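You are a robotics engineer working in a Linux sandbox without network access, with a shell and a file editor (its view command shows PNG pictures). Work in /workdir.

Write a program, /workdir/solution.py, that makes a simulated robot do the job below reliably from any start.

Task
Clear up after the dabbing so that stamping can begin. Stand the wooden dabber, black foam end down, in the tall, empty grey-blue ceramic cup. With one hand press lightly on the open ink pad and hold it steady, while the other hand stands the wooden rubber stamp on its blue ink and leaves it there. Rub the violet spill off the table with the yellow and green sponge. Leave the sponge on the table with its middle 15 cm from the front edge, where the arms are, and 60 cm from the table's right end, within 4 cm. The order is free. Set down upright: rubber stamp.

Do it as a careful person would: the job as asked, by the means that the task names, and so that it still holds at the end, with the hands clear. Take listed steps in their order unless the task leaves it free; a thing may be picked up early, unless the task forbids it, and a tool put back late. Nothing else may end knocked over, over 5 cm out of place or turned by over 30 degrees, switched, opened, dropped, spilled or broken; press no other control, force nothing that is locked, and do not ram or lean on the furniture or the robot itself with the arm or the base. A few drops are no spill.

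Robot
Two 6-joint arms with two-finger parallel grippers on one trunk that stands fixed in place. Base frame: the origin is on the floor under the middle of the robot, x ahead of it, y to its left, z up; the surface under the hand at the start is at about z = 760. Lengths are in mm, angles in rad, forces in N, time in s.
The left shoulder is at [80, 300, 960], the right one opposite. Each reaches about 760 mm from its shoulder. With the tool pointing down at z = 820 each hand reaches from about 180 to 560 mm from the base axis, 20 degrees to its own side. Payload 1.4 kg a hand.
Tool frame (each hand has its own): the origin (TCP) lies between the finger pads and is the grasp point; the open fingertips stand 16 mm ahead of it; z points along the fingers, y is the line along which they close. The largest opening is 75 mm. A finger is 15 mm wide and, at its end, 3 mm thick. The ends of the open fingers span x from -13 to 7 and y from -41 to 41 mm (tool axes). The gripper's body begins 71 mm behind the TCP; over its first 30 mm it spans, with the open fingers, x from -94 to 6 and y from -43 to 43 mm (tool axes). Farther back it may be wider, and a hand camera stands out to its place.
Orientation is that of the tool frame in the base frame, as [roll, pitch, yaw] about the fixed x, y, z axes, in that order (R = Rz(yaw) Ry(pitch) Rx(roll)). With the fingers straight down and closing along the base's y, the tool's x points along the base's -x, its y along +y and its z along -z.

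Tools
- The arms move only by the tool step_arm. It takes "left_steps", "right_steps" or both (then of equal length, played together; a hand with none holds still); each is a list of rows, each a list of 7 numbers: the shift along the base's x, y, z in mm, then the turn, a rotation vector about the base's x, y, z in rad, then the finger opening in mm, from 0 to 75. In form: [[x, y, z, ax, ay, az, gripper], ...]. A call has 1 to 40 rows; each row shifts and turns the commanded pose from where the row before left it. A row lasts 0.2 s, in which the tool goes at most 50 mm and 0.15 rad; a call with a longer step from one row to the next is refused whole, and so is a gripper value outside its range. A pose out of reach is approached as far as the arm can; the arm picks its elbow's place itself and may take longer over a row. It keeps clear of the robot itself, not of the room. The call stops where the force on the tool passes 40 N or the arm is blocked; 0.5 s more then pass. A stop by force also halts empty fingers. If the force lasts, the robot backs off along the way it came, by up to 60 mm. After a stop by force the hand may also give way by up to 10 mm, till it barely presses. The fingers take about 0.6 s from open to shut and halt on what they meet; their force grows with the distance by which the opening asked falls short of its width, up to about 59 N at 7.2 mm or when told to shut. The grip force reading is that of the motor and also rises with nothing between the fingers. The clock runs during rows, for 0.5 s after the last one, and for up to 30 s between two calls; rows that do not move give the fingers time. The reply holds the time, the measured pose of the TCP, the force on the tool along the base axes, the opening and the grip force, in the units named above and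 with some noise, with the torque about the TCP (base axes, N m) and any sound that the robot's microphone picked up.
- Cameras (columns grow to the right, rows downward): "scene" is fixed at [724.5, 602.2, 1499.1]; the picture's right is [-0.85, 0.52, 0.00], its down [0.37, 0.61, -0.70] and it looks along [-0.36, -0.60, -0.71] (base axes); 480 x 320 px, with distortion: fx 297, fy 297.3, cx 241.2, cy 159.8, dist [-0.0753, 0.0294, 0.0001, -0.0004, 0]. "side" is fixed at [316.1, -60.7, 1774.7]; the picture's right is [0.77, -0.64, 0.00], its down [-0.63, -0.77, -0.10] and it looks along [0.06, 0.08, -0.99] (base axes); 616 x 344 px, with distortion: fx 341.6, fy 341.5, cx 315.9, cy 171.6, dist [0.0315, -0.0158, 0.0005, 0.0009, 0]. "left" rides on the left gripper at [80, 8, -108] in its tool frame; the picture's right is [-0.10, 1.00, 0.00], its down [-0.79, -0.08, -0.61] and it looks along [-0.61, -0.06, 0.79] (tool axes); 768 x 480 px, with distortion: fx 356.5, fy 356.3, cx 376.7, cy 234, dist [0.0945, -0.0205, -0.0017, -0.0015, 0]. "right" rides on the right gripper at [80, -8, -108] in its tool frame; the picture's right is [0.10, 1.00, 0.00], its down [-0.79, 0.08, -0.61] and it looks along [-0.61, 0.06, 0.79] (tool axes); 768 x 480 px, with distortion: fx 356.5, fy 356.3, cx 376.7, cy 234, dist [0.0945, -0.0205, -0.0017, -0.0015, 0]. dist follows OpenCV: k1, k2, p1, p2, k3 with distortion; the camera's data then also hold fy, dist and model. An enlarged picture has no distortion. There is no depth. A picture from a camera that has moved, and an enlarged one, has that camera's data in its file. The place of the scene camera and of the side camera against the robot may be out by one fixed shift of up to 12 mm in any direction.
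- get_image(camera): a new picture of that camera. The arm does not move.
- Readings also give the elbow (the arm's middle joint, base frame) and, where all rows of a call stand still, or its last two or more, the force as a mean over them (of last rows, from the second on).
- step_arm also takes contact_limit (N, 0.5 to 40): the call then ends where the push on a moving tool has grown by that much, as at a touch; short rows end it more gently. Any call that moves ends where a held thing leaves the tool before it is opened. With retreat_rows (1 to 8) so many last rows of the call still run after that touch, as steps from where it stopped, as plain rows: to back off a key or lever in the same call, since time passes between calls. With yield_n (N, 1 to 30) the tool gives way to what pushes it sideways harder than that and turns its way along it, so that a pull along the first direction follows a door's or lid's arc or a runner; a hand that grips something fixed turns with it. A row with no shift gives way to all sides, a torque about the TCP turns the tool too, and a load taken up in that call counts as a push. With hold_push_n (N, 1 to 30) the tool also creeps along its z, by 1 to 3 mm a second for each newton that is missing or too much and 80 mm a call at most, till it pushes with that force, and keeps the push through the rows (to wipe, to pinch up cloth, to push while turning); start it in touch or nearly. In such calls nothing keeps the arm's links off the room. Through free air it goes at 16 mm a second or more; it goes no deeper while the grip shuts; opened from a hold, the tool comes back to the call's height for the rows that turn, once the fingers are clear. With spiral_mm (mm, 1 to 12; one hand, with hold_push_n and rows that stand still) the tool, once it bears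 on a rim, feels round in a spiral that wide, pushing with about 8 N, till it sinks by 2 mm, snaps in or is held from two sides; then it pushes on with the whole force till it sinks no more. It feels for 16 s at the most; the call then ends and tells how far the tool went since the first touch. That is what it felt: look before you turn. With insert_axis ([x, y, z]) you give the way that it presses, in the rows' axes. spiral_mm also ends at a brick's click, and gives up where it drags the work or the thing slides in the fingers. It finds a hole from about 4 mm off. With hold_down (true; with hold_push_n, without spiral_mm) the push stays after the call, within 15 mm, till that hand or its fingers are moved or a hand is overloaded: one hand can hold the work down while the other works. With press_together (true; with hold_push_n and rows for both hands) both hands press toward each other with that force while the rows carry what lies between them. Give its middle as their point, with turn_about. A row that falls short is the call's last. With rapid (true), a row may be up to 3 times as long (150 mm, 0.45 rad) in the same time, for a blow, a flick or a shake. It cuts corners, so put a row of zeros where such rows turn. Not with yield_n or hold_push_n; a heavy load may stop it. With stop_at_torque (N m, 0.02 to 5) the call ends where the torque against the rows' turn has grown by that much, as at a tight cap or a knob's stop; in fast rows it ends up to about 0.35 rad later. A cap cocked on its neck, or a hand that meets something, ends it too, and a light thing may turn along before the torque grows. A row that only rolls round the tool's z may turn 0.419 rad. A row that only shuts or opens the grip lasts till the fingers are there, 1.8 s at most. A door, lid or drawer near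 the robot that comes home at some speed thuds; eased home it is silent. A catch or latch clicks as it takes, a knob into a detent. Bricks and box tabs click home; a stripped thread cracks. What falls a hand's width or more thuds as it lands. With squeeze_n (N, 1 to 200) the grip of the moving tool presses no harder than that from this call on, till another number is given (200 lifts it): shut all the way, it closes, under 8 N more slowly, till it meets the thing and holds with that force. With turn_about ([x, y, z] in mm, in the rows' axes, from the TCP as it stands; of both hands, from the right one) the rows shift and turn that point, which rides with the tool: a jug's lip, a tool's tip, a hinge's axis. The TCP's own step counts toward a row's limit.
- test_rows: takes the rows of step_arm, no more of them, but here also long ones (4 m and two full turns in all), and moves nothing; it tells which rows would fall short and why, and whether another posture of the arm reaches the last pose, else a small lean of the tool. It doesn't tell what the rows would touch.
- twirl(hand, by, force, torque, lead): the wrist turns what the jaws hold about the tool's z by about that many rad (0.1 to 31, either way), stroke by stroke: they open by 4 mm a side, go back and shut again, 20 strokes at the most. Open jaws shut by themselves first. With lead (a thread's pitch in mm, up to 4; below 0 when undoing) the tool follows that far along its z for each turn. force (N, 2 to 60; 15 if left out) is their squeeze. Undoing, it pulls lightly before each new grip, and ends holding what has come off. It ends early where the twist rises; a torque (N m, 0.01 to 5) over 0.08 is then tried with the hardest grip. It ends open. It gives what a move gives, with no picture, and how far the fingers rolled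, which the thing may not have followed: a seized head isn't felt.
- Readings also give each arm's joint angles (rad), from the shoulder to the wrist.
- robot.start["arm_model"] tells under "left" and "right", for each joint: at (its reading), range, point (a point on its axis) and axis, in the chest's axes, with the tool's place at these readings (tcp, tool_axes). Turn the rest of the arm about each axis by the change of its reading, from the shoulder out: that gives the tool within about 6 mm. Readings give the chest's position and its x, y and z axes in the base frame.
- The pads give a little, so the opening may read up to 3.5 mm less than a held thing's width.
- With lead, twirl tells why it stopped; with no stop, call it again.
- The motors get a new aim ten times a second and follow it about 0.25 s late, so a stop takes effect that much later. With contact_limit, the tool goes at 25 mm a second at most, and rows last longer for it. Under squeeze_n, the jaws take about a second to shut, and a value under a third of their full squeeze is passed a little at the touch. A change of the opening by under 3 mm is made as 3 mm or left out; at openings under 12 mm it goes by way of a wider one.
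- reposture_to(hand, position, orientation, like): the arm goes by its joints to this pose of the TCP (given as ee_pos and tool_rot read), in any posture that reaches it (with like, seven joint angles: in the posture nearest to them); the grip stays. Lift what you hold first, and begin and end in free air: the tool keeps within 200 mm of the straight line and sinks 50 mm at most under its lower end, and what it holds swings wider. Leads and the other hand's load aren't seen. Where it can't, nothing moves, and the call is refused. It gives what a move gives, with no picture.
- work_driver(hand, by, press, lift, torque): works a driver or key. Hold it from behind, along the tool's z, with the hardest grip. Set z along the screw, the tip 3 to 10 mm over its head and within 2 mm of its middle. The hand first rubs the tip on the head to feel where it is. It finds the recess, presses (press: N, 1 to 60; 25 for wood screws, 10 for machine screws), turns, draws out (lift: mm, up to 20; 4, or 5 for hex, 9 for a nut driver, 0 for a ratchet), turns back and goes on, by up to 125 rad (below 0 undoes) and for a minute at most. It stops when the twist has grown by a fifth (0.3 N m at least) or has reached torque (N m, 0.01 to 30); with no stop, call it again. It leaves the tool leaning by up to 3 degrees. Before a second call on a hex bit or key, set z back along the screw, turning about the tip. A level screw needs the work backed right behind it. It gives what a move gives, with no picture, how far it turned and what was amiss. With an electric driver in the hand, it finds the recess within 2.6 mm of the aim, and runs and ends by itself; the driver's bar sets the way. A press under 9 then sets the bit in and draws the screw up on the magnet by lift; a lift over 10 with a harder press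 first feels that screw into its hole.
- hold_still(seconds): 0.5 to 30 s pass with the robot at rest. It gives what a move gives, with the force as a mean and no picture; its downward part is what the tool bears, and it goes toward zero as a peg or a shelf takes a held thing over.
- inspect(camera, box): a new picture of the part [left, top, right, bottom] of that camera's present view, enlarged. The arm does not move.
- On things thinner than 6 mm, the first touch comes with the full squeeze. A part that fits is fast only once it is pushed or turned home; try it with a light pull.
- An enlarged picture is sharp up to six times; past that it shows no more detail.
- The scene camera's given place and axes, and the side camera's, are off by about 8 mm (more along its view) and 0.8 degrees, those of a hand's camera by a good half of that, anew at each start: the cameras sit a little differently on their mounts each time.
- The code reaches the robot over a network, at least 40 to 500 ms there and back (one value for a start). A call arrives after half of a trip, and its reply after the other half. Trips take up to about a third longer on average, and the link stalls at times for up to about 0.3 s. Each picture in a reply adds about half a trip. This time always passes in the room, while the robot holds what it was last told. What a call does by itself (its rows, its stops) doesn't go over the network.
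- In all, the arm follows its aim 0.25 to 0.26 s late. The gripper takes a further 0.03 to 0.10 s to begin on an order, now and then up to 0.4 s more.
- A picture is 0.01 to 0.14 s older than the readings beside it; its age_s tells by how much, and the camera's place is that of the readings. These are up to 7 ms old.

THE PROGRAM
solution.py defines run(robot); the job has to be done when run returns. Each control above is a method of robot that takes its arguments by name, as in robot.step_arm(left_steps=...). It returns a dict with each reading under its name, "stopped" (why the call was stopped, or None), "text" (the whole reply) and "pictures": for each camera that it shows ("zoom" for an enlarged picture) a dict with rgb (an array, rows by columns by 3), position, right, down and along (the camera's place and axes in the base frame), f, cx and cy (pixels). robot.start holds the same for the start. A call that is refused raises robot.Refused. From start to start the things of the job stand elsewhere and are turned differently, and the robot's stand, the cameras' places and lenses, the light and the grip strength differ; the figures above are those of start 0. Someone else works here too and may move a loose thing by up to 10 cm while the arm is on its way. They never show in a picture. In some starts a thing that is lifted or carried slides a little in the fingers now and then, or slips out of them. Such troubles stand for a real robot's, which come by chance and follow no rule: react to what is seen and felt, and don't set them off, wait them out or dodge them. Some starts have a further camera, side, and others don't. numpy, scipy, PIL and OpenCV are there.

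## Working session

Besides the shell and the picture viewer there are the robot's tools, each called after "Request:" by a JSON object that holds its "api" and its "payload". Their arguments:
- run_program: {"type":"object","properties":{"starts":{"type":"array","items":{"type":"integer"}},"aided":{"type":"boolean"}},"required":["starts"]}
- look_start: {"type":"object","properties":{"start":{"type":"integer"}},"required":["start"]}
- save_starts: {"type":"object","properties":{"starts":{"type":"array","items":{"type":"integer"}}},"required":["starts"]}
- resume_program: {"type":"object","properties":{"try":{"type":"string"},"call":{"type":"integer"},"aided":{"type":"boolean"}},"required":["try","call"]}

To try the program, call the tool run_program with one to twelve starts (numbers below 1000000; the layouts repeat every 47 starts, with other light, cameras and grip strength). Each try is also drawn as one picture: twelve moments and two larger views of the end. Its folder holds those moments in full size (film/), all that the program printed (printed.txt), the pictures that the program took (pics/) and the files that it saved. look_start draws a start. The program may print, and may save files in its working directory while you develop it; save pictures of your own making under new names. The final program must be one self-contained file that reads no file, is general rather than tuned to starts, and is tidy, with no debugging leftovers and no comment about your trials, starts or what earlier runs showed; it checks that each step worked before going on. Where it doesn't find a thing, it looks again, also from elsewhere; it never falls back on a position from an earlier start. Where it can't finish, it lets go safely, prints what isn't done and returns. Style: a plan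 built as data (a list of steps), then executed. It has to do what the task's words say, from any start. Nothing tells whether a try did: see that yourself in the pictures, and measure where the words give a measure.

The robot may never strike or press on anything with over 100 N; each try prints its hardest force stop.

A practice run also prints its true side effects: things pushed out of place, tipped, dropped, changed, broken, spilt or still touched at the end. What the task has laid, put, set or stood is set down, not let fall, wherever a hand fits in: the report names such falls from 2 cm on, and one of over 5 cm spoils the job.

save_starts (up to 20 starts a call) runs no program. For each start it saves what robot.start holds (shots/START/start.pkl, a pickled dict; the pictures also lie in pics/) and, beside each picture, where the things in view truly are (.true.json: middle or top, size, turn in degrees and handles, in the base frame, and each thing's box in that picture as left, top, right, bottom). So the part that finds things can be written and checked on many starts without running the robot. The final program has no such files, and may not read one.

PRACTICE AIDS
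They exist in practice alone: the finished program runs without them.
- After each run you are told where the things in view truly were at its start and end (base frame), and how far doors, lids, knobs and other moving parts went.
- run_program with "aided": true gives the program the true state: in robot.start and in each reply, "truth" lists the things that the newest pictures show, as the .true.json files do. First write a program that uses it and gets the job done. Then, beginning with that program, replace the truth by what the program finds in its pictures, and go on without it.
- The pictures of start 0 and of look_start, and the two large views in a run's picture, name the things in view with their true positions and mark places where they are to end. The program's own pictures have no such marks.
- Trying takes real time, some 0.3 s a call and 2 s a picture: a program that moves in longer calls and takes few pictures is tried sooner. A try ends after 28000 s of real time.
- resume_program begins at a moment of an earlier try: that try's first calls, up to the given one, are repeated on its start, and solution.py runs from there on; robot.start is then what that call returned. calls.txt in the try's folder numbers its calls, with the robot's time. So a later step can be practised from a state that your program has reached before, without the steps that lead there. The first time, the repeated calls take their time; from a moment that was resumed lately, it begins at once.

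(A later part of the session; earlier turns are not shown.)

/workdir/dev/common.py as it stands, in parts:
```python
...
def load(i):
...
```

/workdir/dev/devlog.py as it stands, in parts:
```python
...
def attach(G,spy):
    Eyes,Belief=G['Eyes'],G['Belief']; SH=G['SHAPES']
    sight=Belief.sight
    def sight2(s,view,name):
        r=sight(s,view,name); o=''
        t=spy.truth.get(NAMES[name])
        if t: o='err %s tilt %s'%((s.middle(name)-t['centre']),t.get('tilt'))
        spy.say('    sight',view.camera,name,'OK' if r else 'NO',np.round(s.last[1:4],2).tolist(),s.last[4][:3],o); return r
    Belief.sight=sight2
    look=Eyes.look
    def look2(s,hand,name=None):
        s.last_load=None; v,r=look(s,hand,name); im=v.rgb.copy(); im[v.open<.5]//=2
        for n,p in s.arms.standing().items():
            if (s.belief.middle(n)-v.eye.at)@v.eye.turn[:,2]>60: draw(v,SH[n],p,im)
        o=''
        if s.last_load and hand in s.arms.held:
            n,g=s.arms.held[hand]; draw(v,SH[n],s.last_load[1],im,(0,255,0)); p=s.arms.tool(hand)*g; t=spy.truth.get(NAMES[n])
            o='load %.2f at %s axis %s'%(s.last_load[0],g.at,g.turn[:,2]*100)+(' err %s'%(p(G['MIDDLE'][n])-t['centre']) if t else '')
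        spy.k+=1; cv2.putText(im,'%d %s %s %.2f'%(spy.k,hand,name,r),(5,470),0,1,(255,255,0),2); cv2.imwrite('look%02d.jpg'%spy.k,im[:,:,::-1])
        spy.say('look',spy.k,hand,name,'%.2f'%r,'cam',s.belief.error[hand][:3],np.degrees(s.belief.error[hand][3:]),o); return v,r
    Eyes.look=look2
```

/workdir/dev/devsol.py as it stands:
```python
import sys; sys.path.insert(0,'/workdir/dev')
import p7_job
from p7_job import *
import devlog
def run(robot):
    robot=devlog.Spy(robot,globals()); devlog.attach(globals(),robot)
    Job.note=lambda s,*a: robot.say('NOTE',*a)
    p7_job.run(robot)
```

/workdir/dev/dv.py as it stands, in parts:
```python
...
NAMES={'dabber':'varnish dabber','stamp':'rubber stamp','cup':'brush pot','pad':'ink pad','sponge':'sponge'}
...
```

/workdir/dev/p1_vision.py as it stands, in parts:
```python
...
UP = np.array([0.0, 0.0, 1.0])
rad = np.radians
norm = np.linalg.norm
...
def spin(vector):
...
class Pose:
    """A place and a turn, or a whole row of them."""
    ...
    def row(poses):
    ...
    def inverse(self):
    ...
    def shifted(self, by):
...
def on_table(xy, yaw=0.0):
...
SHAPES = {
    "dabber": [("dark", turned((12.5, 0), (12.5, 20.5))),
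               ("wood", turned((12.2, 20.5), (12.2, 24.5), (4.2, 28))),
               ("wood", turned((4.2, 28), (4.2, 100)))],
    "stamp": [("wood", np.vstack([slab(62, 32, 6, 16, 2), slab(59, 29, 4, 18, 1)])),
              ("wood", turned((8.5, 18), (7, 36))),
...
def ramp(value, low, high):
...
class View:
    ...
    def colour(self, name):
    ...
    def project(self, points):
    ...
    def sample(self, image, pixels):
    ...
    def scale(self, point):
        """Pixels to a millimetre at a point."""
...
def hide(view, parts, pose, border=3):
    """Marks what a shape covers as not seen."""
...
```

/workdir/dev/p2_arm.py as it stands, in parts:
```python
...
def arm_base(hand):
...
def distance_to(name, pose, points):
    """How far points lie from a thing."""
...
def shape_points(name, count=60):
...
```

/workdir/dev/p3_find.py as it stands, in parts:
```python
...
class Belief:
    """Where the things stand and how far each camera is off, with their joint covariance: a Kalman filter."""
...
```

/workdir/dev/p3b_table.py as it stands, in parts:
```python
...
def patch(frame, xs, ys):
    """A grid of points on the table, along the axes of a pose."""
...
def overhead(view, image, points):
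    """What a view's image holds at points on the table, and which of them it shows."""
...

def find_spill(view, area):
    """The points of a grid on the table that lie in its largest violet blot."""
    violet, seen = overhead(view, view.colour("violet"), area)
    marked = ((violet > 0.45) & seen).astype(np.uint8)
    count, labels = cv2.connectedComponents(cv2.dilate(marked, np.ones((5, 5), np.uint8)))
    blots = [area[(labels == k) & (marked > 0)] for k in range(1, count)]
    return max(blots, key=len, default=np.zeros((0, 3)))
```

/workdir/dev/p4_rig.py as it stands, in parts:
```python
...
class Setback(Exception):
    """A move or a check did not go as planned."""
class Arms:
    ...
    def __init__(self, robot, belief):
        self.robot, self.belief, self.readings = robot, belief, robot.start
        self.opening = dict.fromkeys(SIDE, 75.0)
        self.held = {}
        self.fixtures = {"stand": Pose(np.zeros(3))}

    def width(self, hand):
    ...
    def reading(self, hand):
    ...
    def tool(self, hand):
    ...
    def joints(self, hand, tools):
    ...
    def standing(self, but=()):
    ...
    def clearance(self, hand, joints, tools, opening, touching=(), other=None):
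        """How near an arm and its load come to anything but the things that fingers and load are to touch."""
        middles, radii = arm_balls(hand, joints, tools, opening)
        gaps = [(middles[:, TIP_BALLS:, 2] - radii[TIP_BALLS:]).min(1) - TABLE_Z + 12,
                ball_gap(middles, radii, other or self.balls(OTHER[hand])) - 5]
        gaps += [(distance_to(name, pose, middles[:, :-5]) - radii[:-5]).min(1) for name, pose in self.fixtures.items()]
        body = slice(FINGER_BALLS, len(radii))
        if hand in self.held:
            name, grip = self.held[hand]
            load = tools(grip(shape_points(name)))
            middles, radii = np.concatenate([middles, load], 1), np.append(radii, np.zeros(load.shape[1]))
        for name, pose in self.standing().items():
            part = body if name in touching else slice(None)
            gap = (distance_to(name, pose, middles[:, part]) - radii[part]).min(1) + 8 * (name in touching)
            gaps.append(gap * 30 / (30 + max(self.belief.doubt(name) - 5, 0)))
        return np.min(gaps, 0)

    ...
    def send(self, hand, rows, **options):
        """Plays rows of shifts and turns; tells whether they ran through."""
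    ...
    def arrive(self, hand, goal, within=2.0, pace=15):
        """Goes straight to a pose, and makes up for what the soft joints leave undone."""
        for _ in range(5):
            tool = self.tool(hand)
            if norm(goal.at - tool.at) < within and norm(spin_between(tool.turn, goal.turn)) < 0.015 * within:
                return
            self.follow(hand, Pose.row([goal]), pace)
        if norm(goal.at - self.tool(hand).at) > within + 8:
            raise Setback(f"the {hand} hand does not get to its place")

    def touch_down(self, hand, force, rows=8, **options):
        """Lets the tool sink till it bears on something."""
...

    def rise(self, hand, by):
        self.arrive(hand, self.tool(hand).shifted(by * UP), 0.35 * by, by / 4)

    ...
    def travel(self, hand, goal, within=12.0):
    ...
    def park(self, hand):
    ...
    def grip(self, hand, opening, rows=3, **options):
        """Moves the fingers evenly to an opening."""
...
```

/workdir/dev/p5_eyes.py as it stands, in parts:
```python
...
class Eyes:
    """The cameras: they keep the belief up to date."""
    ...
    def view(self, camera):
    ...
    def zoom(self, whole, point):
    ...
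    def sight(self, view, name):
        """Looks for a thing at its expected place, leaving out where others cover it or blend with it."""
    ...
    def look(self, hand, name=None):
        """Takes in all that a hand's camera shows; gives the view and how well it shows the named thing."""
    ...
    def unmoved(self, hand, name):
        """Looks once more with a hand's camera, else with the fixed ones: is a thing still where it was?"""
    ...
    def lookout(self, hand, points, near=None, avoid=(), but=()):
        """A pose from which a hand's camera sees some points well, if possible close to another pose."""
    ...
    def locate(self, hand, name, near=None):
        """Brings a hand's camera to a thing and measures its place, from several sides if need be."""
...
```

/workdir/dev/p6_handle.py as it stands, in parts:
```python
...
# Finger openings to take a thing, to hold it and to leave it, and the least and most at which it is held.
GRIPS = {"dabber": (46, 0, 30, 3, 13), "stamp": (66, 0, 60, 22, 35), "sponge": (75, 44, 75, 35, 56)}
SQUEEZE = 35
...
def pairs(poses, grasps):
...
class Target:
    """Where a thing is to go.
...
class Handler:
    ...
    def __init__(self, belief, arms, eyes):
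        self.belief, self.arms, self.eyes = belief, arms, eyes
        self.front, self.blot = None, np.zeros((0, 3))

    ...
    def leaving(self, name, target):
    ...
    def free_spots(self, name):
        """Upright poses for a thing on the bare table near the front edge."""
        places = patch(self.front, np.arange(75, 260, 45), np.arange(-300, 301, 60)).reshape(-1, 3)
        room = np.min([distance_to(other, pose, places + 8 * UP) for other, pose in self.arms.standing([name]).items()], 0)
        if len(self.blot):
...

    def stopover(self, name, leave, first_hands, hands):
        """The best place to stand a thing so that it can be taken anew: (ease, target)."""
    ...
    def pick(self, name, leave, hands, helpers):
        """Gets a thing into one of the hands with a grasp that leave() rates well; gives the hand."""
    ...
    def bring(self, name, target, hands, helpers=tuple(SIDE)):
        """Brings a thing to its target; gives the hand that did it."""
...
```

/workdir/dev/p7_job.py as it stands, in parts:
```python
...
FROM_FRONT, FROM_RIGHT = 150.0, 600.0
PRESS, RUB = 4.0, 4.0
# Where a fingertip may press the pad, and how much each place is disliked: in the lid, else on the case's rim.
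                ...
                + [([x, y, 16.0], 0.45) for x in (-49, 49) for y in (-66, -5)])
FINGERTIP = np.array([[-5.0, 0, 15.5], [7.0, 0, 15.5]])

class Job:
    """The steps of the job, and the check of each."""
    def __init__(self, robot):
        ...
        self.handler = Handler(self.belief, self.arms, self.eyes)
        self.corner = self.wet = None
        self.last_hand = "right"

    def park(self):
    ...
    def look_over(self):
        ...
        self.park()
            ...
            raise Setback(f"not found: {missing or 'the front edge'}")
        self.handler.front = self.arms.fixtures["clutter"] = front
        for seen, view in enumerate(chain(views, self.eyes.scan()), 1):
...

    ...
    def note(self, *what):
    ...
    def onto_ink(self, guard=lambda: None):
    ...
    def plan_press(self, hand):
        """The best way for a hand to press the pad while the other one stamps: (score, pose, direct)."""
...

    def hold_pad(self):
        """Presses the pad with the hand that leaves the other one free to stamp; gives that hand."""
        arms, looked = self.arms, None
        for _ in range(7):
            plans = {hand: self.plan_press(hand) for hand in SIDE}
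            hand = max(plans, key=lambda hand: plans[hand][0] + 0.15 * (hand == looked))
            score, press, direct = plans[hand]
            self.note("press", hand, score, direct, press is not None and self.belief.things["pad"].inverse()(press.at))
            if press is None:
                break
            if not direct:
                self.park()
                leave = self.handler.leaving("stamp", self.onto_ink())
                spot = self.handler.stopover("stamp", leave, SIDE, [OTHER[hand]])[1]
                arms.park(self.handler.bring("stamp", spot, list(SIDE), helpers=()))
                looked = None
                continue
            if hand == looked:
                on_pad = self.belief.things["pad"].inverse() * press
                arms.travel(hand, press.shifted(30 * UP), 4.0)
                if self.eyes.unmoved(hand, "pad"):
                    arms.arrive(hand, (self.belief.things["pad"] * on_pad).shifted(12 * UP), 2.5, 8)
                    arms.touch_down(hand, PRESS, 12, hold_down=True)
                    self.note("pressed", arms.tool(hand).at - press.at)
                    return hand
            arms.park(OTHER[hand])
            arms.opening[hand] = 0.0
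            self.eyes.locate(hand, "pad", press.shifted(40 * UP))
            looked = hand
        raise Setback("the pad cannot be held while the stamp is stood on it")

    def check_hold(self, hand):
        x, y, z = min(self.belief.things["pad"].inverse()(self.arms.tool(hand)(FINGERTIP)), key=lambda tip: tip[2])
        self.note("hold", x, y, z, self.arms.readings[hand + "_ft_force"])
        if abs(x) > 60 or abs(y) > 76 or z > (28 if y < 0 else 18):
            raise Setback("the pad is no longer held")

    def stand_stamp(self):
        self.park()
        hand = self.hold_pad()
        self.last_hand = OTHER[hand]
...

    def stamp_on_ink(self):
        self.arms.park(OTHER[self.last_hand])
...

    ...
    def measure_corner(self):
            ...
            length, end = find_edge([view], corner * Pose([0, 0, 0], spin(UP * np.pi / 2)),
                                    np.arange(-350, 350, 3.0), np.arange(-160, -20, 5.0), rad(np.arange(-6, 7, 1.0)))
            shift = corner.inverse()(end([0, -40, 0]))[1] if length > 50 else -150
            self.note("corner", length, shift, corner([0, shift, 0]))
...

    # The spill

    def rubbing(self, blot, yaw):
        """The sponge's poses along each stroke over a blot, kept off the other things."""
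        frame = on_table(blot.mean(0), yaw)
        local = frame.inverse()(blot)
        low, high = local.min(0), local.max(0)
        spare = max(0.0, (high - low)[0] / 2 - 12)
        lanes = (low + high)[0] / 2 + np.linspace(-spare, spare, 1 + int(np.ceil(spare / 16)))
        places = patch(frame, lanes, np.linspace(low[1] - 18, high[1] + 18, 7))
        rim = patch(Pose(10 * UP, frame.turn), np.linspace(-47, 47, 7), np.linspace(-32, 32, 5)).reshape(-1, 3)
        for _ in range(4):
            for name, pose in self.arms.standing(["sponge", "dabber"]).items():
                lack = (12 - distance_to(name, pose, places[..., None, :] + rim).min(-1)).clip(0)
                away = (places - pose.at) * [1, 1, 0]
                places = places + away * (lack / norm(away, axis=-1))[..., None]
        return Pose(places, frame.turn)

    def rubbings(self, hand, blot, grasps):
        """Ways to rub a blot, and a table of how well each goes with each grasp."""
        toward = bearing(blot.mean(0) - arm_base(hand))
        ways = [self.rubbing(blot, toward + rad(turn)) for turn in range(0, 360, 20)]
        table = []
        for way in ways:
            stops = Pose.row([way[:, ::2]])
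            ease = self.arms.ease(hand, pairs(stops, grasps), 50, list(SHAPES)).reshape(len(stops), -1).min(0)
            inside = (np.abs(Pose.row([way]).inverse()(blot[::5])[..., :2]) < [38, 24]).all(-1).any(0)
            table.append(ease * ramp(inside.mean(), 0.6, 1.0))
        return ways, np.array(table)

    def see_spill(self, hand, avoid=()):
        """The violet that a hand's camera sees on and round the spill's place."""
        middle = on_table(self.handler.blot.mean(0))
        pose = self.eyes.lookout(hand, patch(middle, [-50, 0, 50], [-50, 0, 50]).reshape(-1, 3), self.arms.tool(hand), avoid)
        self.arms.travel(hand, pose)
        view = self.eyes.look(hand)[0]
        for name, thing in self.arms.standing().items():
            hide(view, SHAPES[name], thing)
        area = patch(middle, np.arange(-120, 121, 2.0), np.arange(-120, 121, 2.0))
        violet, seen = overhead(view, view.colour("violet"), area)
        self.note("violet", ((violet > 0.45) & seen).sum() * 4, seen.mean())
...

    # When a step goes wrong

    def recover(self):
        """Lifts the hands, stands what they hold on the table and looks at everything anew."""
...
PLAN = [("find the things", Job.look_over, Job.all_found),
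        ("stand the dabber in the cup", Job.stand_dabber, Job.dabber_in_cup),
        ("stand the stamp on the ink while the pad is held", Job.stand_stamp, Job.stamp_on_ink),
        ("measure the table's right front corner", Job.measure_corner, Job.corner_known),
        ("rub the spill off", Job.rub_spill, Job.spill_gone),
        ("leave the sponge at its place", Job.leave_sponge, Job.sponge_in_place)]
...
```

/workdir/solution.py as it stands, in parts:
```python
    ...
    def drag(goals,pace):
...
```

View /workdir/dev/v.png

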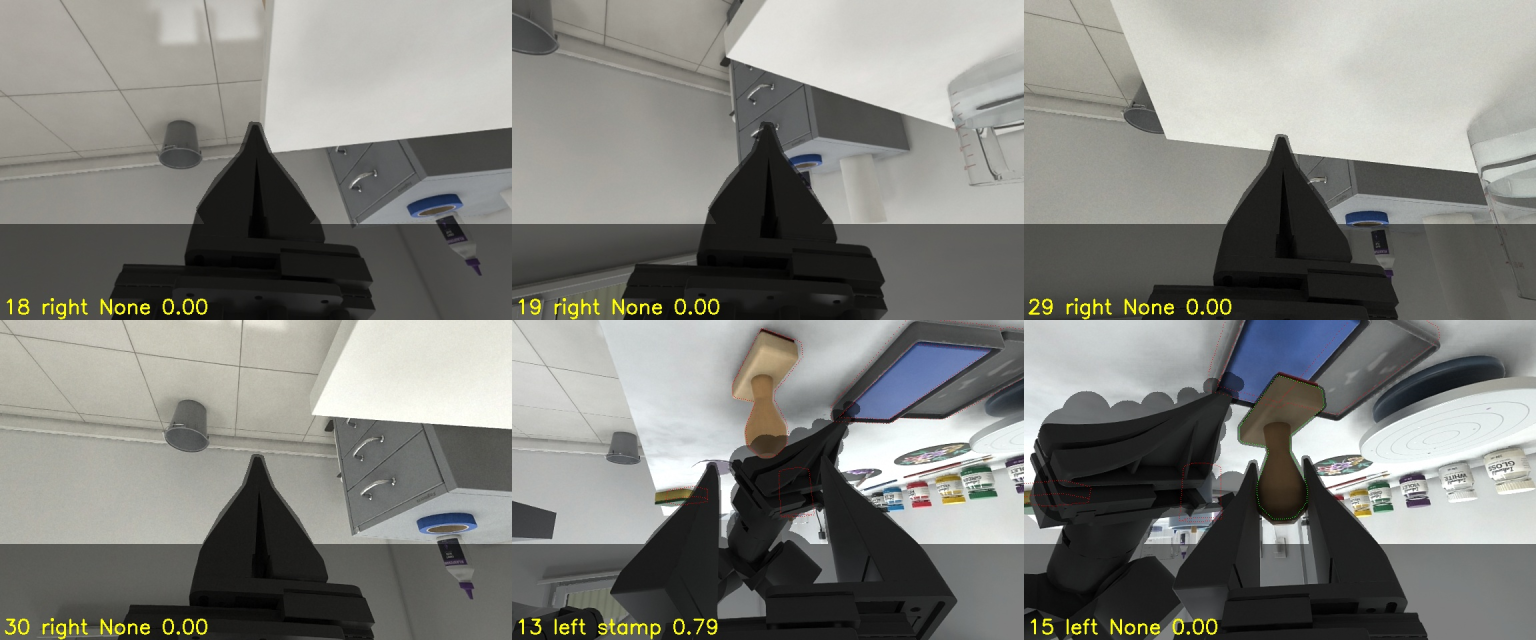

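```bash
cd /workdir/dev; sed -n 1,30p dv.py; python3 - <<'E'
def sub(f,a,b,n=1):
    s=open(f).read(); assert s.count(a)>=1,(f,a); open(f,'w').write(s.replace(a,b,n))
# arms: front frame, load over the table, drag
sub('p4_rig.py','''        self.fixtures = {"stand": Pose(np.zeros(3))}
''','''        self.front = None
''')
sub('p4_rig.py','''        gaps += [(distance_to(name, pose, middles[:, :-5]) - radii[:-5]).min(1) for name, pose in self.fixtures.items()]
''','''        fixtures = [("stand", Pose(np.zeros(3)))] + [("clutter", self.front)] * (self.front is not None)
        gaps += [(distance_to(name, pose, middles[:, :-5]) - radii[:-5]).min(1) for name, pose in fixtures]
''')
sub('p4_rig.py','''            load = tools(grip(shape_points(name)))
''','''            load = tools(grip(shape_points(name)))
            gaps.append(0.5 * self.front.inverse()(load.mean(1))[:, 0])
''')
sub('p4_rig.py','''    def rise(self, hand, by):''','''    def drag(self, hand, places, force):
        """Drags the tool, pressed down, from place to place; in the end takes the strain off the soft joints."""
        strain = np.zeros(3)

        def push(shift, pace):
            count = int(norm(shift) / pace) + 1
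            rows = np.tile(np.append(shift / count, np.zeros(3)), (count, 1))
            return self.send(hand, rows, hold_push_n=force, insert_axis=[0, 0, -1])

        for place in places:
            for share in (1.0, 0.85, 0.85, 0.85):
                before = self.reading(hand).at
                shift = share * (place - self.tool(hand).at) * FLAT
                if norm(shift) < 9 or norm(strain + shift * 0.2) > 90:
                    break
                through = push(shift, 7)
                strain = (strain + shift - (self.reading(hand).at - before)) * FLAT * through
        push(-strain, 15)

    def rise(self, hand, by):''')
sub('p1_vision.py','rad = np.radians','FLAT = 1 - UP\nrad = np.radians')
sub('p6_handle.py','self.front, self.blot = None, np.zeros((0, 3))','self.blot = np.zeros((0, 3))')
sub('p6_handle.py','patch(self.front,','patch(self.arms.front,')
sub('p6_handle.py','"sponge": (75, 44, 75, 35, 56)','"sponge": (75, 38, 75, 30, 52)')
sub('p3b_table.py','''def find_spill(view, area):''','''def find_stains(view, area):
    """Which points of a 2 mm grid on the table are violet, which are darker than their surroundings, and which are seen."""
    violet, seen = overhead(view, view.colour("violet"), area)
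    light = np.where(seen, overhead(view, view.light, area)[0], 0).astype(np.float32)
    around = cv2.morphologyEx(cv2.blur(light, (3, 3)), cv2.MORPH_CLOSE, np.ones((21, 21), np.uint8))
    sharp = cv2.morphologyEx(light, cv2.MORPH_GRADIENT, np.ones((5, 5), np.uint8)) > 0.15 * around
    seen = cv2.erode(seen.astype(np.uint8), np.ones((5, 5), np.uint8)) > 0
    return (violet > 0.45) & seen, (light < 0.82 * around) & sharp & seen, seen


def find_spill(view, area):''')
s=open('p7_job.py').read()
s=s.replace('self.handler.front = self.arms.fixtures["clutter"] = front','self.arms.front = front').replace('self.handler.front','self.arms.front')
s=s.replace('PRESS, RUB = 4.0, 4.0','PRESS, RUB = 3.0, 1.5')
s=s.replace('self.corner = self.wet = None','self.corner = self.presser = None')
a=s.index('    def hold_pad('); b=s.index('    def stamp_on_ink(')
s=s[:a]+'''    def hold_pad(self):
        """Presses the pad with the hand that leaves the other one free to stamp."""
        arms, things = self.arms, self.belief.things
        for _ in range(4):
            self.park()
            plans = {hand: self.plan_press(hand) for hand in SIDE}
            hand = max(plans, key=lambda hand: plans[hand][0])
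            score, press, direct = plans[hand]
            self.note("press", hand, score, direct, press is not None and things["pad"].inverse()(press.at))
            if press is None:
                break
            if not direct:
                leave = self.handler.leaving("stamp", self.onto_ink())
                spot = self.handler.stopover("stamp", leave, SIDE, [OTHER[hand]])[1]
                self.handler.bring("stamp", spot, list(SIDE), helpers=())
                continue
            on_pad = things["pad"].inverse() * press
            arms.opening[hand] = 0.0
            self.eyes.locate(hand, "pad", press.shifted(40 * UP))
            if norm((things["pad"] * on_pad).at - press.at) > 25:
                continue
            arms.travel(hand, (things["pad"] * on_pad).shifted(30 * UP), 4.0)
            if self.eyes.unmoved(hand, "pad"):
                arms.arrive(hand, (things["pad"] * on_pad).shifted(12 * UP), 2.5, 8)
                arms.touch_down(hand, PRESS, 12, hold_down=True)
                self.presser = hand
                self.note("pressed", arms.tool(hand).at - (things["pad"] * on_pad).at)
                return
        raise Setback("the pad cannot be held while the stamp is stood on it")

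    def check_hold(self):
        tips = self.belief.things["pad"].inverse()(self.arms.tool(self.presser)(FINGERTIP))
        x, y, z = tips[np.argmin(tips[:, 2])]
        self.note("hold", x, y, z, self.arms.readings[self.presser + "_ft_force"])
        if abs(x) > 60 or abs(y) > 76 or z > (28 if y < 0 else 18):
            raise Setback("the pad is no longer held")

    def stand_stamp(self):
        hands = [OTHER[self.presser]]
        self.last_hand = self.handler.bring("stamp", self.onto_ink(self.check_hold), hands, hands)

    def release_pad(self):
        self.arms.rise(self.presser, 45)

'''+s[b:]
a=s.index('    # The spill'); b=s.index('    # When a step goes wrong')
s=s[:a]+'''    # The spill

    def see_spill(self, hands):
        """Looks round the spill's place with the fixed cameras and some hands; gives its violet and its dark points."""
        self.park()
        middle = on_table(self.handler.blot.mean(0))
        area = patch(middle, np.arange(-120, 121, 2.0), np.arange(-120, 121, 2.0))
        area[self.arms.front.inverse()(area)[..., 0] < 15] = np.nan
        found = []

        def examine(view):
            for name, pose in self.arms.standing().items():
                hide(view, SHAPES[name], pose, int(8 * view.scale(pose.at)) + 1)
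            found.append(find_stains(view, area))
            self.note("stains", view.camera, [int(4 * marks.sum()) for marks in found[-1]])
            self.picture(view, area, found[-1])

        for camera in self.eyes.fixed:
            examine(self.eyes.zoom(self.eyes.view(camera), middle.at))
        for hand in hands:
            self.arms.opening[hand] = 75.0
            self.arms.travel(hand, self.eyes.lookout(hand, patch(middle, [-60, 0, 60], [-60, 0, 60]).reshape(-1, 3)))
            examine(self.eyes.look(hand)[0])
            self.arms.park(hand)
        violet, dark, seen = np.sum(found, 0)
        return area[violet > 0], area[dark > 0.5 * seen]

    def picture(self, *what):
        pass

    def measure_spill(self):
        if not self.wet_known:
            violet = self.see_spill([min(SIDE, key=lambda hand: norm(arm_base(hand) - self.handler.blot[0]))])[0]
            self.handler.blot = violet if len(violet) > 100 else self.handler.blot

    def rubbing(self, yaw):
        """The sponge's poses from the middle of the blot outward and round its rim, kept off the other things."""
        frame = on_table(self.handler.blot.mean(0), yaw)
        local = frame.inverse()(self.handler.blot)
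        low, high = local.min(0), local.max(0)
        places = frame((low + high) / 2 + RUB_PATTERN * np.maximum((high - low) / 2 - [20, 5, 0], [15, 25, 0]))
        rim = patch(Pose(10 * UP, frame.turn), np.linspace(-47, 47, 7), np.linspace(-32, 32, 5)).reshape(-1, 3)
        for _ in range(4):
            for name, pose in self.arms.standing(["sponge"]).items():
                lack = (8 - distance_to(name, pose, places[:, None] + rim).min(1)).clip(0)
                away = (places - pose.at) * FLAT
                places = places + away * (lack / norm(away, axis=1))[:, None]
        return Pose(places, frame.turn)

    def rubbings(self, hand, grasps):
        """Ways to rub the blot, and a table of how well each goes with each grasp."""
        ways = [self.rubbing(rad(yaw)) for yaw in range(0, 360, 15)]
        table = []
        for way in ways:
            stops = way[5:13]
            ease = self.arms.ease(hand, pairs(stops, grasps), 45, list(SHAPES)).reshape(len(stops), -1).min(0)
            inside = (np.abs(way.inverse()(self.handler.blot[::5])[..., :2]) < [40, 26]).all(-1).any(0)
            table.append(ease * ramp(inside.mean(), 0.6, 1.0))
        return ways, np.array(table)

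    def rub_spill(self):
        arms = self.arms
        hand = self.handler.pick("sponge", lambda hand, grasps: self.rubbings(hand, grasps)[1], list(SIDE), list(SIDE))
        self.eyes.look(hand)
        grasp = arms.held[hand][1].inverse()
        ways, table = self.rubbings(hand, Pose.row([grasp]))
        self.note("rub", table.ravel())
        if table.max() <= 0:
            raise Setback("the spill is out of reach")
        way = ways[np.argmax(table[:, 0])] * grasp
        arms.travel(hand, way[0].shifted(40 * UP), 6.0)
        arms.arrive(hand, way[0].shifted(10 * UP), 4.0, 8)
        arms.touch_down(hand, RUB, 20)
        arms.drag(hand, way.at, RUB)
        arms.rise(hand, 45)

    def spill_gone(self):
        violet, dark = self.see_spill(SIDE)
        self.wet_known = len(violet) > 2 or len(dark) > 12
        self.note("left", len(violet), len(dark))
        if self.wet_known:
            self.handler.blot = np.vstack([violet, dark])
        return not self.wet_known

    # The sponge

    def sponge_goal(self):
        return self.corner([FROM_FRONT, FROM_RIGHT, 0])

    def leave_sponge(self):
        if self.corner is None:
            raise Setback("the sponge's place is not known")
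        if "sponge" not in self.arms.standing() or not self.sponge_in_place():
            place = Target(lambda: Pose(self.sponge_goal(), spin(np.outer(rad(np.arange(0, 360, 15)), UP))))
            self.last_hand = self.handler.bring("sponge", place, list(SIDE))

    def sponge_in_place(self):
        self.eyes.locate("right", "sponge")
        self.note("sponge", self.belief.middle("sponge") - self.sponge_goal())
        return norm((self.belief.middle("sponge") - self.sponge_goal())[:2]) < 15

'''+s[b:]
s=s.replace('self.last_hand = "right"\n','self.last_hand, self.wet_known = "right", False\n')
s=s.replace('FINGERTIP = ','''RUB_PATTERN = np.array([(0, 0), (0, 0.5), (0, -0.5), (0, 1), (0, -1), (1, -1), (1, 0), (1, 1), (0, 1), (-1, 1), (-1, 0),
                        (-1, -1), (0, -1), (1, -1), (1, 1), (-1, 1), (-1, -1), (0, 0)]) @ np.eye(2, 3)
FINGERTIP = ''')
s=s.replace('''        for _ in range(5):
            points = patch(corner, [-20, 70], [-50, 50]).reshape(-1, 3)
''','''        self.arms.opening[hand] = 75.0
        for _ in range(5):
            points = patch(corner, [20, 70], [-20, 20]).reshape(-1, 3)
''').replace("np.arange(-160, -20, 5.0)","np.arange(-200, -10, 5.0)").replace("length > 50","length > 35")
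a=s.index('PLAN = ')
s=s[:a]+'''PLAN = [("find the things", [Job.look_over], Job.all_found),
        ("stand the dabber in the cup", [Job.stand_dabber], Job.dabber_in_cup),
        ("stand the stamp on the held pad", [Job.hold_pad, Job.stand_stamp, Job.release_pad], Job.stamp_on_ink),
        ("measure the table's right front corner", [Job.measure_corner], Job.corner_known),
        ("rub the spill off", [Job.measure_spill, Job.rub_spill, Job.leave_sponge], Job.spill_gone),
        ("leave the sponge at its place", [Job.leave_sponge], Job.sponge_in_place)]


def run(robot):
    job = Job(robot)
    for title, actions, check in PLAN:
        job.note("STEP", title)
        for _ in range(3):
            try:
                for action in actions:
                    action(job)
                if check(job):
                    break
                print(f"{title}: the check failed")
            except (Setback, robot.Refused) as setback:
                print(f"{title}: {setback}")
                job.note("SETBACK", setback)
                job.recover()
        else:
            print("not done:", title)
    job.park()
'''
s=s.replace("        area[self.arms.front.inverse()(area)[..., 0] < 15] = np.nan\n","        inside = self.arms.front.inverse()(area)[..., 0] > 20\n")
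s=s.replace("return area[violet > 0], area[dark > 0.5 * seen]","return area[(violet > 0) & inside], area[(dark > 0.5 * seen) & inside]")
open('p7_job.py','w').write(s)
E
```

```text
from common import *
from p1_vision import *
NAMES={'dabber':'varnish dabber','stamp':'rubber stamp','cup':'brush pot','pad':'ink pad','sponge':'sponge'}
def truepose(t):
    if 'corners' in t:
        c=np.array(t['corners']); e=[c[1]-c[0],c[2]-c[1]]; e=max(e,key=norm); return on_table(t['centre'],bearing(e))
    return on_table(t['centre'],rad(t['yaw']))
def draw(view,parts,pose,im,col=(255,0,0),k=1):
    for c,own,n in outline(view,parts,pose,3./k):
        for p in view.project(pose(own)):
            cv2.circle(im,tuple(np.round((p+.5)*k-.5).astype(int).tolist()),0 if k==1 else 1,col,-1)
def cropfit(view,parts,pose,size=300):
    p=view.project(pose(np.vstack([x for _,x in parts]))); c=(p.min(0)+p.max(0))/2; r=np.ptp(p,axis=0).max()*.6
    k=size/(2*r); M=np.array([[k,0,size/2-k*c[0]],[0,k,size/2-k*c[1]]])
    im=cv2.warpAffine(view.rgb,M,(size,size),flags=cv2.INTER_CUBIC)
    for _,own,n in outline(view,parts,pose,6./k):
        for q in view.project(pose(own)): cv2.circle(im,tuple(np.round(M@[*q,1]).astype(int).tolist()),1,(255,0,0),-1)
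    return im
def tcp(r,h): return Pose(r[h+'_ee_pos'],Rotation.from_euler('xyz',r[h+'_tool_rot']).as_matrix())
def fingermask(view):
    d=(view.colour('dark')>.4).astype('u1'); d=cv2.morphologyEx(d,cv2.MORPH_OPEN,np.ones((3,3),'u1'))
    n,l=cv2.connectedComponents(d); m=(l==l[470,380]).astype('u1'); m[:175]=0
    view.open=1-cv2.dilate(m,np.ones((5,5),'u1')).astype('f4')
def handfit(view,parts,guess,T,yaws=(0,)):
    best=None
    for y in yaws:
        for s in (.85,1,1.15):
            g=Pose(view.eye.at+(guess.at-view.eye.at)*s,spin(UP*y)@guess.turn)
            c=slide_shape(view,parts,g,70)
            if best is None or c[0]>best[0]: best=c
```

```bash
cd /workdir/dev; python3 - <<'E'
def sub(f,a,b,n=1):
    s=open(f).read(); assert s.count(a)>=1,(f,a); open(f,'w').write(s.replace(a,b,n))
sub('p7_job.py','''        if "sponge" not in self.arms.standing() or not self.sponge_in_place():
''','''        if "sponge" not in self.arms.standing() or self.sponge_off():
''')
sub('p7_job.py','''        self.note("sponge", self.belief.middle("sponge") - self.sponge_goal())
        return norm((self.belief.middle("sponge") - self.sponge_goal())[:2]) < 15
''','''        self.note("sponge", self.belief.middle("sponge") - self.sponge_goal(), self.sponge_goal())
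        return not self.sponge_off()
''')
sub('p7_job.py','''    def leave_sponge(self):''','''    def sponge_off(self):
        return norm((self.belief.middle("sponge") - self.sponge_goal())[:2]) > 15

    def leave_sponge(self):''')
sub('devlog.py','''        o=''
        if s.last_load''','''        o=''
        if spy.truth: calib(s,v,hand)
        if s.last_load''')
sub('devlog.py','''    look=Eyes.look
''','''    look=Eyes.look; recs=[]
    def calib(s,v,hand):
        import pickle
        b=Belief(); b.error[hand]=s.belief.error[hand].copy(); b.covariance[b.slot[hand],b.slot[hand]]*=3; eye=v.eye; n=0
        for name,p in s.arms.standing(s.belief.lost).items():
            t=spy.truth.get(NAMES[name])
            if not t or t.get('tilt',0) or (s.belief.middle(name)-eye.at)@eye.turn[:,2]<60: continue
            q=p.shifted((np.array(t['centre'])-s.belief.middle(name))*[1,1,0]); b.put(name,q,.7); b.covariance[b.slot[name][2],b.slot[name][2]]=.03**2
            n+=sight(b,v,name)>0
        v.eye=eye
        if n:
            recs.append(dict(hand=hand,at=np.array(s.arms.reading(hand).at),turn=np.array(s.arms.reading(hand).turn),err=b.error[hand],cov=b.covariance[np.ix_(b.slot[hand],b.slot[hand])],est=s.belief.error[hand].copy(),n=n,held=hand in s.arms.held,k=spy.k+1,q=s.arms.readings[hand+'_joint angles']))
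            pickle.dump(recs,open('calib.pkl','wb'))
    def picture(job,view,area,found):
        im=view.sample(view.rgb,view.project(area)); im[~found[2]]//=2; m=im.copy(); m[found[1]]=(255,160,0); m[found[0]]=(255,0,255)
        spy.stains=getattr(spy,'stains',[])+[cv2.resize(np.vstack([im,m])[:,:,::-1],None,fx=1.4,fy=1.4,interpolation=cv2.INTER_NEAREST)]; cv2.imwrite('stains.png',np.hstack(spy.stains))
    G['Job'].picture=picture
''')
E
python3 -c "import p7_job"; cp devsol.py ../solution.py
```

```text
(no output)
```

Request:
{"api": "run_program", "payload": {"starts": [1,0,7,35], "aided": true}}

```text
start 1: the program crashed; ended at 125 s after 82 calls; force stops 0; side effects: none; picture: runs/014_start1/film.png
truly, at the start (base frame, mm): varnish dabber middle [387.0, 87.0, 810.0], turned -66.0 degrees; brush pot middle [575.0, -130.0, 807.0], turned 7.0 degrees; rubber stamp middle [408.0, 144.0, 799.0], turned 170.0 degrees; ink pad middle [547.0, 18.0, 768.0], turned -146.0 degrees; ink pad top [527.0, 48.0, 774.0], turned -146.0 degrees; sponge middle [436.0, -254.0, 776.0]; craft table top [688.0, -100.0, 760.0], turned -90.0 degrees; yellow wide brush middle [660.0, 359.0, 765.0], turned 3.0 degrees; paint palette middle [694.0, -297.0, 765.0], turned -89.0 degrees; turntable plate middle [700.0, 230.0, 801.0], turned to -0.0 degrees (shut 0.0, open 360.0); old silver disc middle [640.0, 480.0, 761.0], turned -78.0 degrees; painting turntable middle [700.0, 230.0, 776.0], turned -90.0 degrees; paint rag middle [637.0, -516.0, 761.0], its own corners [[556.0, -449.0, 761.0], [575.0, -596.0, 763.0], [717.0, -581.0, 767.0], [704.0, -436.0, 762.0]], 100% lying open; yellow wide brush bristles middle [753.0, 364.0, 766.0], turned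 to 0.3 degrees (shut 0.0, open 65.0); half-painted disc middle [746.0, -119.0, 761.0], turned 12.0 degrees; sanding block middle [650.0, 610.0, 775.0], turned -5.0 degrees
truly, at the end (base frame, mm): varnish dabber middle [576.0, -129.0, 816.0], turned -111.0 degrees; brush pot middle [575.0, -130.0, 807.0], turned 7.0 degrees; rubber stamp middle [532.0, 53.0, 813.0], turned -149.0 degrees; ink pad middle [553.0, 21.0, 768.0], turned -145.0 degrees; ink pad top [533.0, 50.0, 774.0], turned -145.0 degrees; sponge middle [436.0, -254.0, 776.0]; craft table top [688.0, -100.0, 760.0], turned -90.0 degrees
truly, parts that move: turntable plate turns from 0 (shut) to 360 (open) degrees: -0 at the start, -0 to -0 on the way, -0 at the end; yellow wide brush bristles turns from 0 (shut) to 65 (open) degrees: 0.3 at the start, 0.3 to 0.3 on the way, 0.3 at the end; brown flat brush bristles turns from 0 (shut) to 65 (open) degrees: 0.2 at the start, 0.2 to 0.2 on the way, 0.2 at the end; blue round brush bristles turns from 0 (shut) to 65 (open) degrees: 0.3 at the start, 0.3 to 0.3 on the way, 0.3 at the end; red liner brush bristles turns from 0 (shut) to 65 (open) degrees: 0.8 at the start, 0.8 to 0.8 on the way, 0.8 at the end
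Traceback (most recent call last):
  File "solution.py", line 8, in run
    p7_job.run(robot)
    ~~~~~~~~~~^^^^^^^
  File "/workdir/dev/p7_job.py", line 334, in run
    action(job)
    ~~~~~~^^^^^
  File "/workdir/dev/p7_job.py", line 231, in measure_spill
    violet = self.see_spill([min(SIDE, key=lambda hand: norm(arm_base(hand) - self.handler.blot[0]))])[0]
             ~~~~~~~~~~~~~~^^^^^^^^^^^^^^^^^^^^^^^^^^^^^^^^^^^^^^^^^^^^^^^^^^^^^^^^^^^^^^^^^^^^^^^^^^^
  File "/workdir/dev/p7_job.py", line 217, in see_spill
    examine(self.eyes.zoom(self.eyes.view(camera), middle.at))
    ~~~~~~~^^^^^^^^^^^^^^^^^^^^^^^^^^^^^^^^^^^^^^^^^^^^^^^^^^^
  File "/workdir/dev/p7_job.py", line 214, in examine
    self.picture(view, area, found[-1])
    ~~~~~~~~~~~~^^^^^^^^^^^^^^^^^^^^^^^
  File "/workdir/dev/devlog.py", line 49, in picture
    spy.stains=getattr(spy,'stains',[])+[cv2.resize(np.vstack([im,m])[:,:,::-1],None,fx=1.4,fy=1.4,interpolation=cv2.INTER_NEAREST)]; cv2.imwrite('stains.png',np.hstack(spy.stains))
               ~~~~~~~~~~~~~~~~~~~~~~~~^~~~~~~~~~~~~~~~~~~~~~~~~~~~~~~~~~~~~~~~~~~~~~~~~~~~~~~~~~~~~~~~~~~~~~~~~~~~~~~~~~~~~~~~~~~~~
TypeError: unsupported operand type(s) for +: 'function' and 'list'

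start 0: the program crashed; ended at 148 s after 97 calls; force stops 0; side effects: none; picture: runs/014_start0/film.png
truly, at the start (base frame, mm): varnish dabber middle [439.0, 257.0, 810.0], turned -12.0 degrees; brush pot middle [576.0, -99.0, 807.0], turned 2.0 degrees; rubber stamp middle [593.0, 351.0, 799.0], turned 142.0 degrees; ink pad middle [640.0, 63.0, 768.0], turned 167.0 degrees; ink pad top [648.0, 98.0, 774.0], turned 167.0 degrees; sponge middle [442.0, -217.0, 776.0]; craft table top [738.0, -50.0, 760.0], turned -90.0 degrees; paint rag middle [687.0, -466.0, 761.0], its own corners [[606.0, -399.0, 761.0], [625.0, -546.0, 763.0], [767.0, -531.0, 767.0], [754.0, -386.0, 762.0]], 100% lying open; yellow wide brush middle [710.0, 409.0, 765.0], turned 3.0 degrees; turntable plate middle [750.0, 280.0, 801.0], turned to -0.0 degrees (shut 0.0, open 360.0); paint palette middle [744.0, -247.0, 765.0], turned -89.0 degrees; painting turntable middle [750.0, 280.0, 776.0], turned -90.0 degrees; old silver disc middle [690.0, 530.0, 761.0], turned -78.0 degrees; rinse jar middle [820.0, -415.0, 805.0], turned -90.0 degrees
truly, at the end (base frame, mm): varnish dabber middle [577.0, -98.0, 816.0], turned -73.0 degrees; brush pot middle [572.0, -96.0, 807.0], turned 12.0 degrees; rubber stamp middle [645.0, 111.0, 813.0], turned 163.0 degrees; ink pad middle [645.0, 67.0, 768.0], turned 165.0 degrees; ink pad top [654.0, 102.0, 774.0], turned 165.0 degrees; sponge middle [442.0, -217.0, 776.0]; craft table top [738.0, -50.0, 760.0], turned -90.0 degrees
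truly, parts that move: turntable plate turns from 0 (shut) to 360 (open) degrees: -0 at the start, -0 to -0 on the way, -0 at the end; yellow wide brush bristles turns from 0 (shut) to 65 (open) degrees: 0.3 at the start, 0.3 to 0.3 on the way, 0.3 at the end; brown flat brush bristles turns from 0 (shut) to 65 (open) degrees: 0.2 at the start, 0.2 to 0.2 on the way, 0.2 at the end; blue round brush bristles turns from 0 (shut) to 65 (open) degrees: 0.3 at the start, 0.3 to 0.3 on the way, 0.3 at the end; red liner brush bristles turns from 0 (shut) to 65 (open) degrees: 0.8 at the start, 0.8 to 0.8 on the way, 0.8 at the end
Traceback (most recent call last):
  File "solution.py", line 8, in run
    p7_job.run(robot)
    ~~~~~~~~~~^^^^^^^
  File "/workdir/dev/p7_job.py", line 334, in run
    action(job)
    ~~~~~~^^^^^
  File "/workdir/dev/p7_job.py", line 231, in measure_spill
    violet = self.see_spill([min(SIDE, key=lambda hand: norm(arm_base(hand) - self.handler.blot[0]))])[0]
             ~~~~~~~~~~~~~~^^^^^^^^^^^^^^^^^^^^^^^^^^^^^^^^^^^^^^^^^^^^^^^^^^^^^^^^^^^^^^^^^^^^^^^^^^^
  File "/workdir/dev/p7_job.py", line 217, in see_spill
    examine(self.eyes.zoom(self.eyes.view(camera), middle.at))
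    ~~~~~~~^^^^^^^^^^^^^^^^^^^^^^^^^^^^^^^^^^^^^^^^^^^^^^^^^^^
  File "/workdir/dev/p7_job.py", line 214, in examine
    self.picture(view, area, found[-1])
    ~~~~~~~~~~~~^^^^^^^^^^^^^^^^^^^^^^^
  File "/workdir/dev/devlog.py", line 49, in picture
    spy.stains=getattr(spy,'stains',[])+[cv2.resize(np.vstack([im,m])[:,:,::-1],None,fx=1.4,fy=1.4,interpolation=cv2.INTER_NEAREST)]; cv2.imwrite('stains.png',np.hstack(spy.stains))
               ~~~~~~~~~~~~~~~~~~~~~~~~^~~~~~~~~~~~~~~~~~~~~~~~~~~~~~~~~~~~~~~~~~~~~~~~~~~~~~~~~~~~~~~~~~~~~~~~~~~~~~~~~~~~~~~~~~~~~
TypeError: unsupported operand type(s) for +: 'function' and 'list'

start 7: the program crashed; ended at 157 s after 107 calls; force stops 0; side effects: none; picture: runs/014_start7/film.png
truly, at the start (base frame, mm): varnish dabber middle [431.0, 207.0, 810.0], turned 42.0 degrees; brush pot middle [606.0, -90.0, 807.0], turned -69.0 degrees; rubber stamp middle [695.0, 203.0, 799.0], turned -121.0 degrees; ink pad middle [652.0, 41.0, 768.0], turned 87.0 degrees; ink pad top [688.0, 39.0, 774.0], turned 87.0 degrees; sponge middle [502.0, -310.0, 776.0]; craft table top [788.0, -50.0, 760.0], turned -90.0 degrees; paint rag middle [737.0, -466.0, 761.0], its own corners [[656.0, -399.0, 761.0], [675.0, -546.0, 763.0], [817.0, -531.0, 767.0], [804.0, -386.0, 762.0]], 100% lying open; yellow wide brush middle [760.0, 409.0, 765.0], turned 3.0 degrees; turntable plate middle [800.0, 280.0, 801.0], turned to -0.0 degrees (shut 0.0, open 360.0); paint palette middle [794.0, -247.0, 765.0], turned -89.0 degrees; painting turntable middle [800.0, 280.0, 776.0], turned -90.0 degrees; old silver disc middle [740.0, 530.0, 761.0], turned -78.0 degrees
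truly, at the end (base frame, mm): varnish dabber middle [607.0, -91.0, 816.0], turned 58.0 degrees; brush pot middle [604.0, -90.0, 807.0], turned -67.0 degrees; rubber stamp middle [689.0, 48.0, 813.0], turned -95.0 degrees; ink pad middle [659.0, 44.0, 768.0], turned 87.0 degrees; ink pad top [695.0, 42.0, 774.0], turned 87.0 degrees; sponge middle [502.0, -310.0, 776.0]; craft table top [788.0, -50.0, 760.0], turned -90.0 degrees
truly, parts that move: turntable plate turns from 0 (shut) to 360 (open) degrees: -0 at the start, -0 to -0 on the way, -0 at the end; brown flat brush bristles turns from 0 (shut) to 65 (open) degrees: 0.2 at the start, 0.2 to 0.2 on the way, 0.2 at the end; red liner brush bristles turns from 0 (shut) to 65 (open) degrees: 0.8 at the start, 0.8 to 0.8 on the way, 0.8 at the end; yellow wide brush bristles turns from 0 (shut) to 65 (open) degrees: 0.3 at the start, 0.3 to 0.3 on the way, 0.3 at the end
Traceback (most recent call last):
  File "solution.py", line 8, in run
    p7_job.run(robot)
    ~~~~~~~~~~^^^^^^^
  File "/workdir/dev/p7_job.py", line 334, in run
    action(job)
    ~~~~~~^^^^^
  File "/workdir/dev/p7_job.py", line 231, in measure_spill
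    violet = self.see_spill([min(SIDE, key=lambda hand: norm(arm_base(hand) - self.handler.blot[0]))])[0]
             ~~~~~~~~~~~~~~^^^^^^^^^^^^^^^^^^^^^^^^^^^^^^^^^^^^^^^^^^^^^^^^^^^^^^^^^^^^^^^^^^^^^^^^^^^
  File "/workdir/dev/p7_job.py", line 217, in see_spill
    examine(self.eyes.zoom(self.eyes.view(camera), middle.at))
    ~~~~~~~^^^^^^^^^^^^^^^^^^^^^^^^^^^^^^^^^^^^^^^^^^^^^^^^^^^
  File "/workdir/dev/p7_job.py", line 214, in examine
    self.picture(view, area, found[-1])
    ~~~~~~~~~~~~^^^^^^^^^^^^^^^^^^^^^^^
  File "/workdir/dev/devlog.py", line 49, in picture
    spy.stains=getattr(spy,'stains',[])+[cv2.resize(np.vstack([im,m])[:,:,::-1],None,fx=1.4,fy=1.4,interpolation=cv2.INTER_NEAREST)]; cv2.imwrite('stains.png',np.hstack(spy.stains))
               ~~~~~~~~~~~~~~~~~~~~~~~~^~~~~~~~~~~~~~~~~~~~~~~~~~~~~~~~~~~~~~~~~~~~~~~~~~~~~~~~~~~~~~~~~~~~~~~~~~~~~~~~~~~~~~~~~~~~~
TypeError: unsupported operand type(s) for +: 'function' and 'list'

start 35: the program crashed; ended at 151 s after 97 calls; force stops 0; side effects: none; picture: runs/014_start35/film.png
truly, at the start (base frame, mm): varnish dabber middle [542.0, 240.0, 810.0], turned 114.0 degrees; brush pot middle [438.0, -58.0, 807.0], turned -137.0 degrees; rubber stamp middle [677.0, 195.0, 799.0], turned -95.0 degrees; ink pad middle [560.0, 30.0, 768.0], turned 152.0 degrees; ink pad top [577.0, 62.0, 774.0], turned 152.0 degrees; sponge middle [303.0, -161.0, 776.0]; craft table top [557.0, -204.0, 760.0], turned -135.0 degrees; paint palette middle [422.0, -347.0, 765.0], turned -134.0 degrees; half-painted disc middle [585.0, -258.0, 761.0], turned -33.0 degrees; brown flat brush middle [600.0, -305.0, 765.0], turned 76.0 degrees; rinse jar middle [357.0, -520.0, 805.0], turned -135.0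 degrees; paint rag middle [227.0, -461.0, 761.0], its own corners [[217.0, -357.0, 761.0], [127.0, -475.0, 763.0], [237.0, -565.0, 767.0], [331.0, -453.0, 762.0]], 100% lying open; brown flat brush bristles middle [621.0, -222.0, 766.0], turned to 0.2 degrees (shut 0.0, open 65.0); blue round brush bristles middle [569.0, -504.0, 764.0], turned to 0.3 degrees (shut 0.0, open 65.0); blue round brush middle [627.0, -441.0, 764.0], turned -132.0 degrees; blue paint pot lid middle [672.0, -517.0, 827.0], turned -145.0 degrees
truly, at the end (base frame, mm): varnish dabber middle [440.0, -62.0, 816.0], turned 105.0 degrees; brush pot middle [438.0, -58.0, 807.0], turned -137.0 degrees; rubber stamp middle [509.0, 107.0, 813.0], turned 157.0 degrees; ink pad middle [494.0, 76.0, 768.0], turned 157.0 degrees; ink pad top [508.0, 109.0, 774.0], turned 157.0 degrees; sponge middle [303.0, -161.0, 776.0]; craft table top [557.0, -204.0, 760.0], turned -135.0 degrees; paint rag middle [227.0, -461.0, 761.0], its own corners [[217.0, -357.0, 761.0], [127.0, -475.0, 763.0], [237.0, -565.0, 767.0], [331.0, -453.0, 762.0]], 100% lying open; paint palette middle [422.0, -347.0, 765.0], turned -134.0 degrees; rinse jar middle [357.0, -520.0, 805.0], turned -135.0 degrees; half-painted disc middle [585.0, -258.0, 761.0], turned -33.0 degrees; brown flat brush middle [600.0, -305.0, 765.0], turned 76.0 degrees; water jug middle [42.0, -651.0, 832.0], turned -75.0 degrees; blue round brush bristles middle [569.0, -504.0, 764.0], turned to 0.3 degrees (shut 0.0, open 65.0); brown flat brush bristles middle [621.0, -222.0, 766.0], turned to 0.2 degrees (shut 0.0, open 65.0); blue round brush middle [627.0, -441.0, 764.0], turned -132.0 degrees
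truly, parts that move: brown flat brush bristles turns from 0 (shut) to 65 (open) degrees: 0.2 at the start, 0.2 to 0.2 on the way, 0.2 at the end; blue round brush bristles turns from 0 (shut) to 65 (open) degrees: 0.3 at the start, 0.3 to 0.3 on the way, 0.3 at the end; turntable plate turns from 0 (shut) to 360 (open) degrees: -0 at the start, -0 to -0 on the way, -0 at the end; yellow wide brush bristles turns from 0 (shut) to 65 (open) degrees: 0.3 at the start, 0.3 to 0.3 on the way, 0.3 at the end
measure the table's right front corner: no clear way for the right arm
measure the table's right front corner: no clear way for the right arm
measure the table's right front corner: no clear way for the right arm
not done: measure the table's right front corner
Traceback (most recent call last):
  File "solution.py", line 8, in run
    p7_job.run(robot)
    ~~~~~~~~~~^^^^^^^
  File "/workdir/dev/p7_job.py", line 334, in run
    action(job)
    ~~~~~~^^^^^
  File "/workdir/dev/p7_job.py", line 231, in measure_spill
    violet = self.see_spill([min(SIDE, key=lambda hand: norm(arm_base(hand) - self.handler.blot[0]))])[0]
             ~~~~~~~~~~~~~~^^^^^^^^^^^^^^^^^^^^^^^^^^^^^^^^^^^^^^^^^^^^^^^^^^^^^^^^^^^^^^^^^^^^^^^^^^^
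  File "/workdir/dev/p7_job.py", line 217, in see_spill
    examine(self.eyes.zoom(self.eyes.view(camera), middle.at))
    ~~~~~~~^^^^^^^^^^^^^^^^^^^^^^^^^^^^^^^^^^^^^^^^^^^^^^^^^^^
  File "/workdir/dev/p7_job.py", line 214, in examine
    self.picture(view, area, found[-1])
    ~~~~~~~~~~~~^^^^^^^^^^^^^^^^^^^^^^^
  File "/workdir/dev/devlog.py", line 49, in picture
    spy.stains=getattr(spy,'stains',[])+[cv2.resize(np.vstack([im,m])[:,:,::-1],None,fx=1.4,fy=1.4,interpolation=cv2.INTER_NEAREST)]; cv2.imwrite('stains.png',np.hstack(spy.stains))
               ~~~~~~~~~~~~~~~~~~~~~~~~^~~~~~~~~~~~~~~~~~~~~~~~~~~~~~~~~~~~~~~~~~~~~~~~~~~~~~~~~~~~~~~~~~~~~~~~~~~~~~~~~~~~~~~~~~~~~
TypeError: unsupported operand type(s) for +: 'function' and 'list'
```

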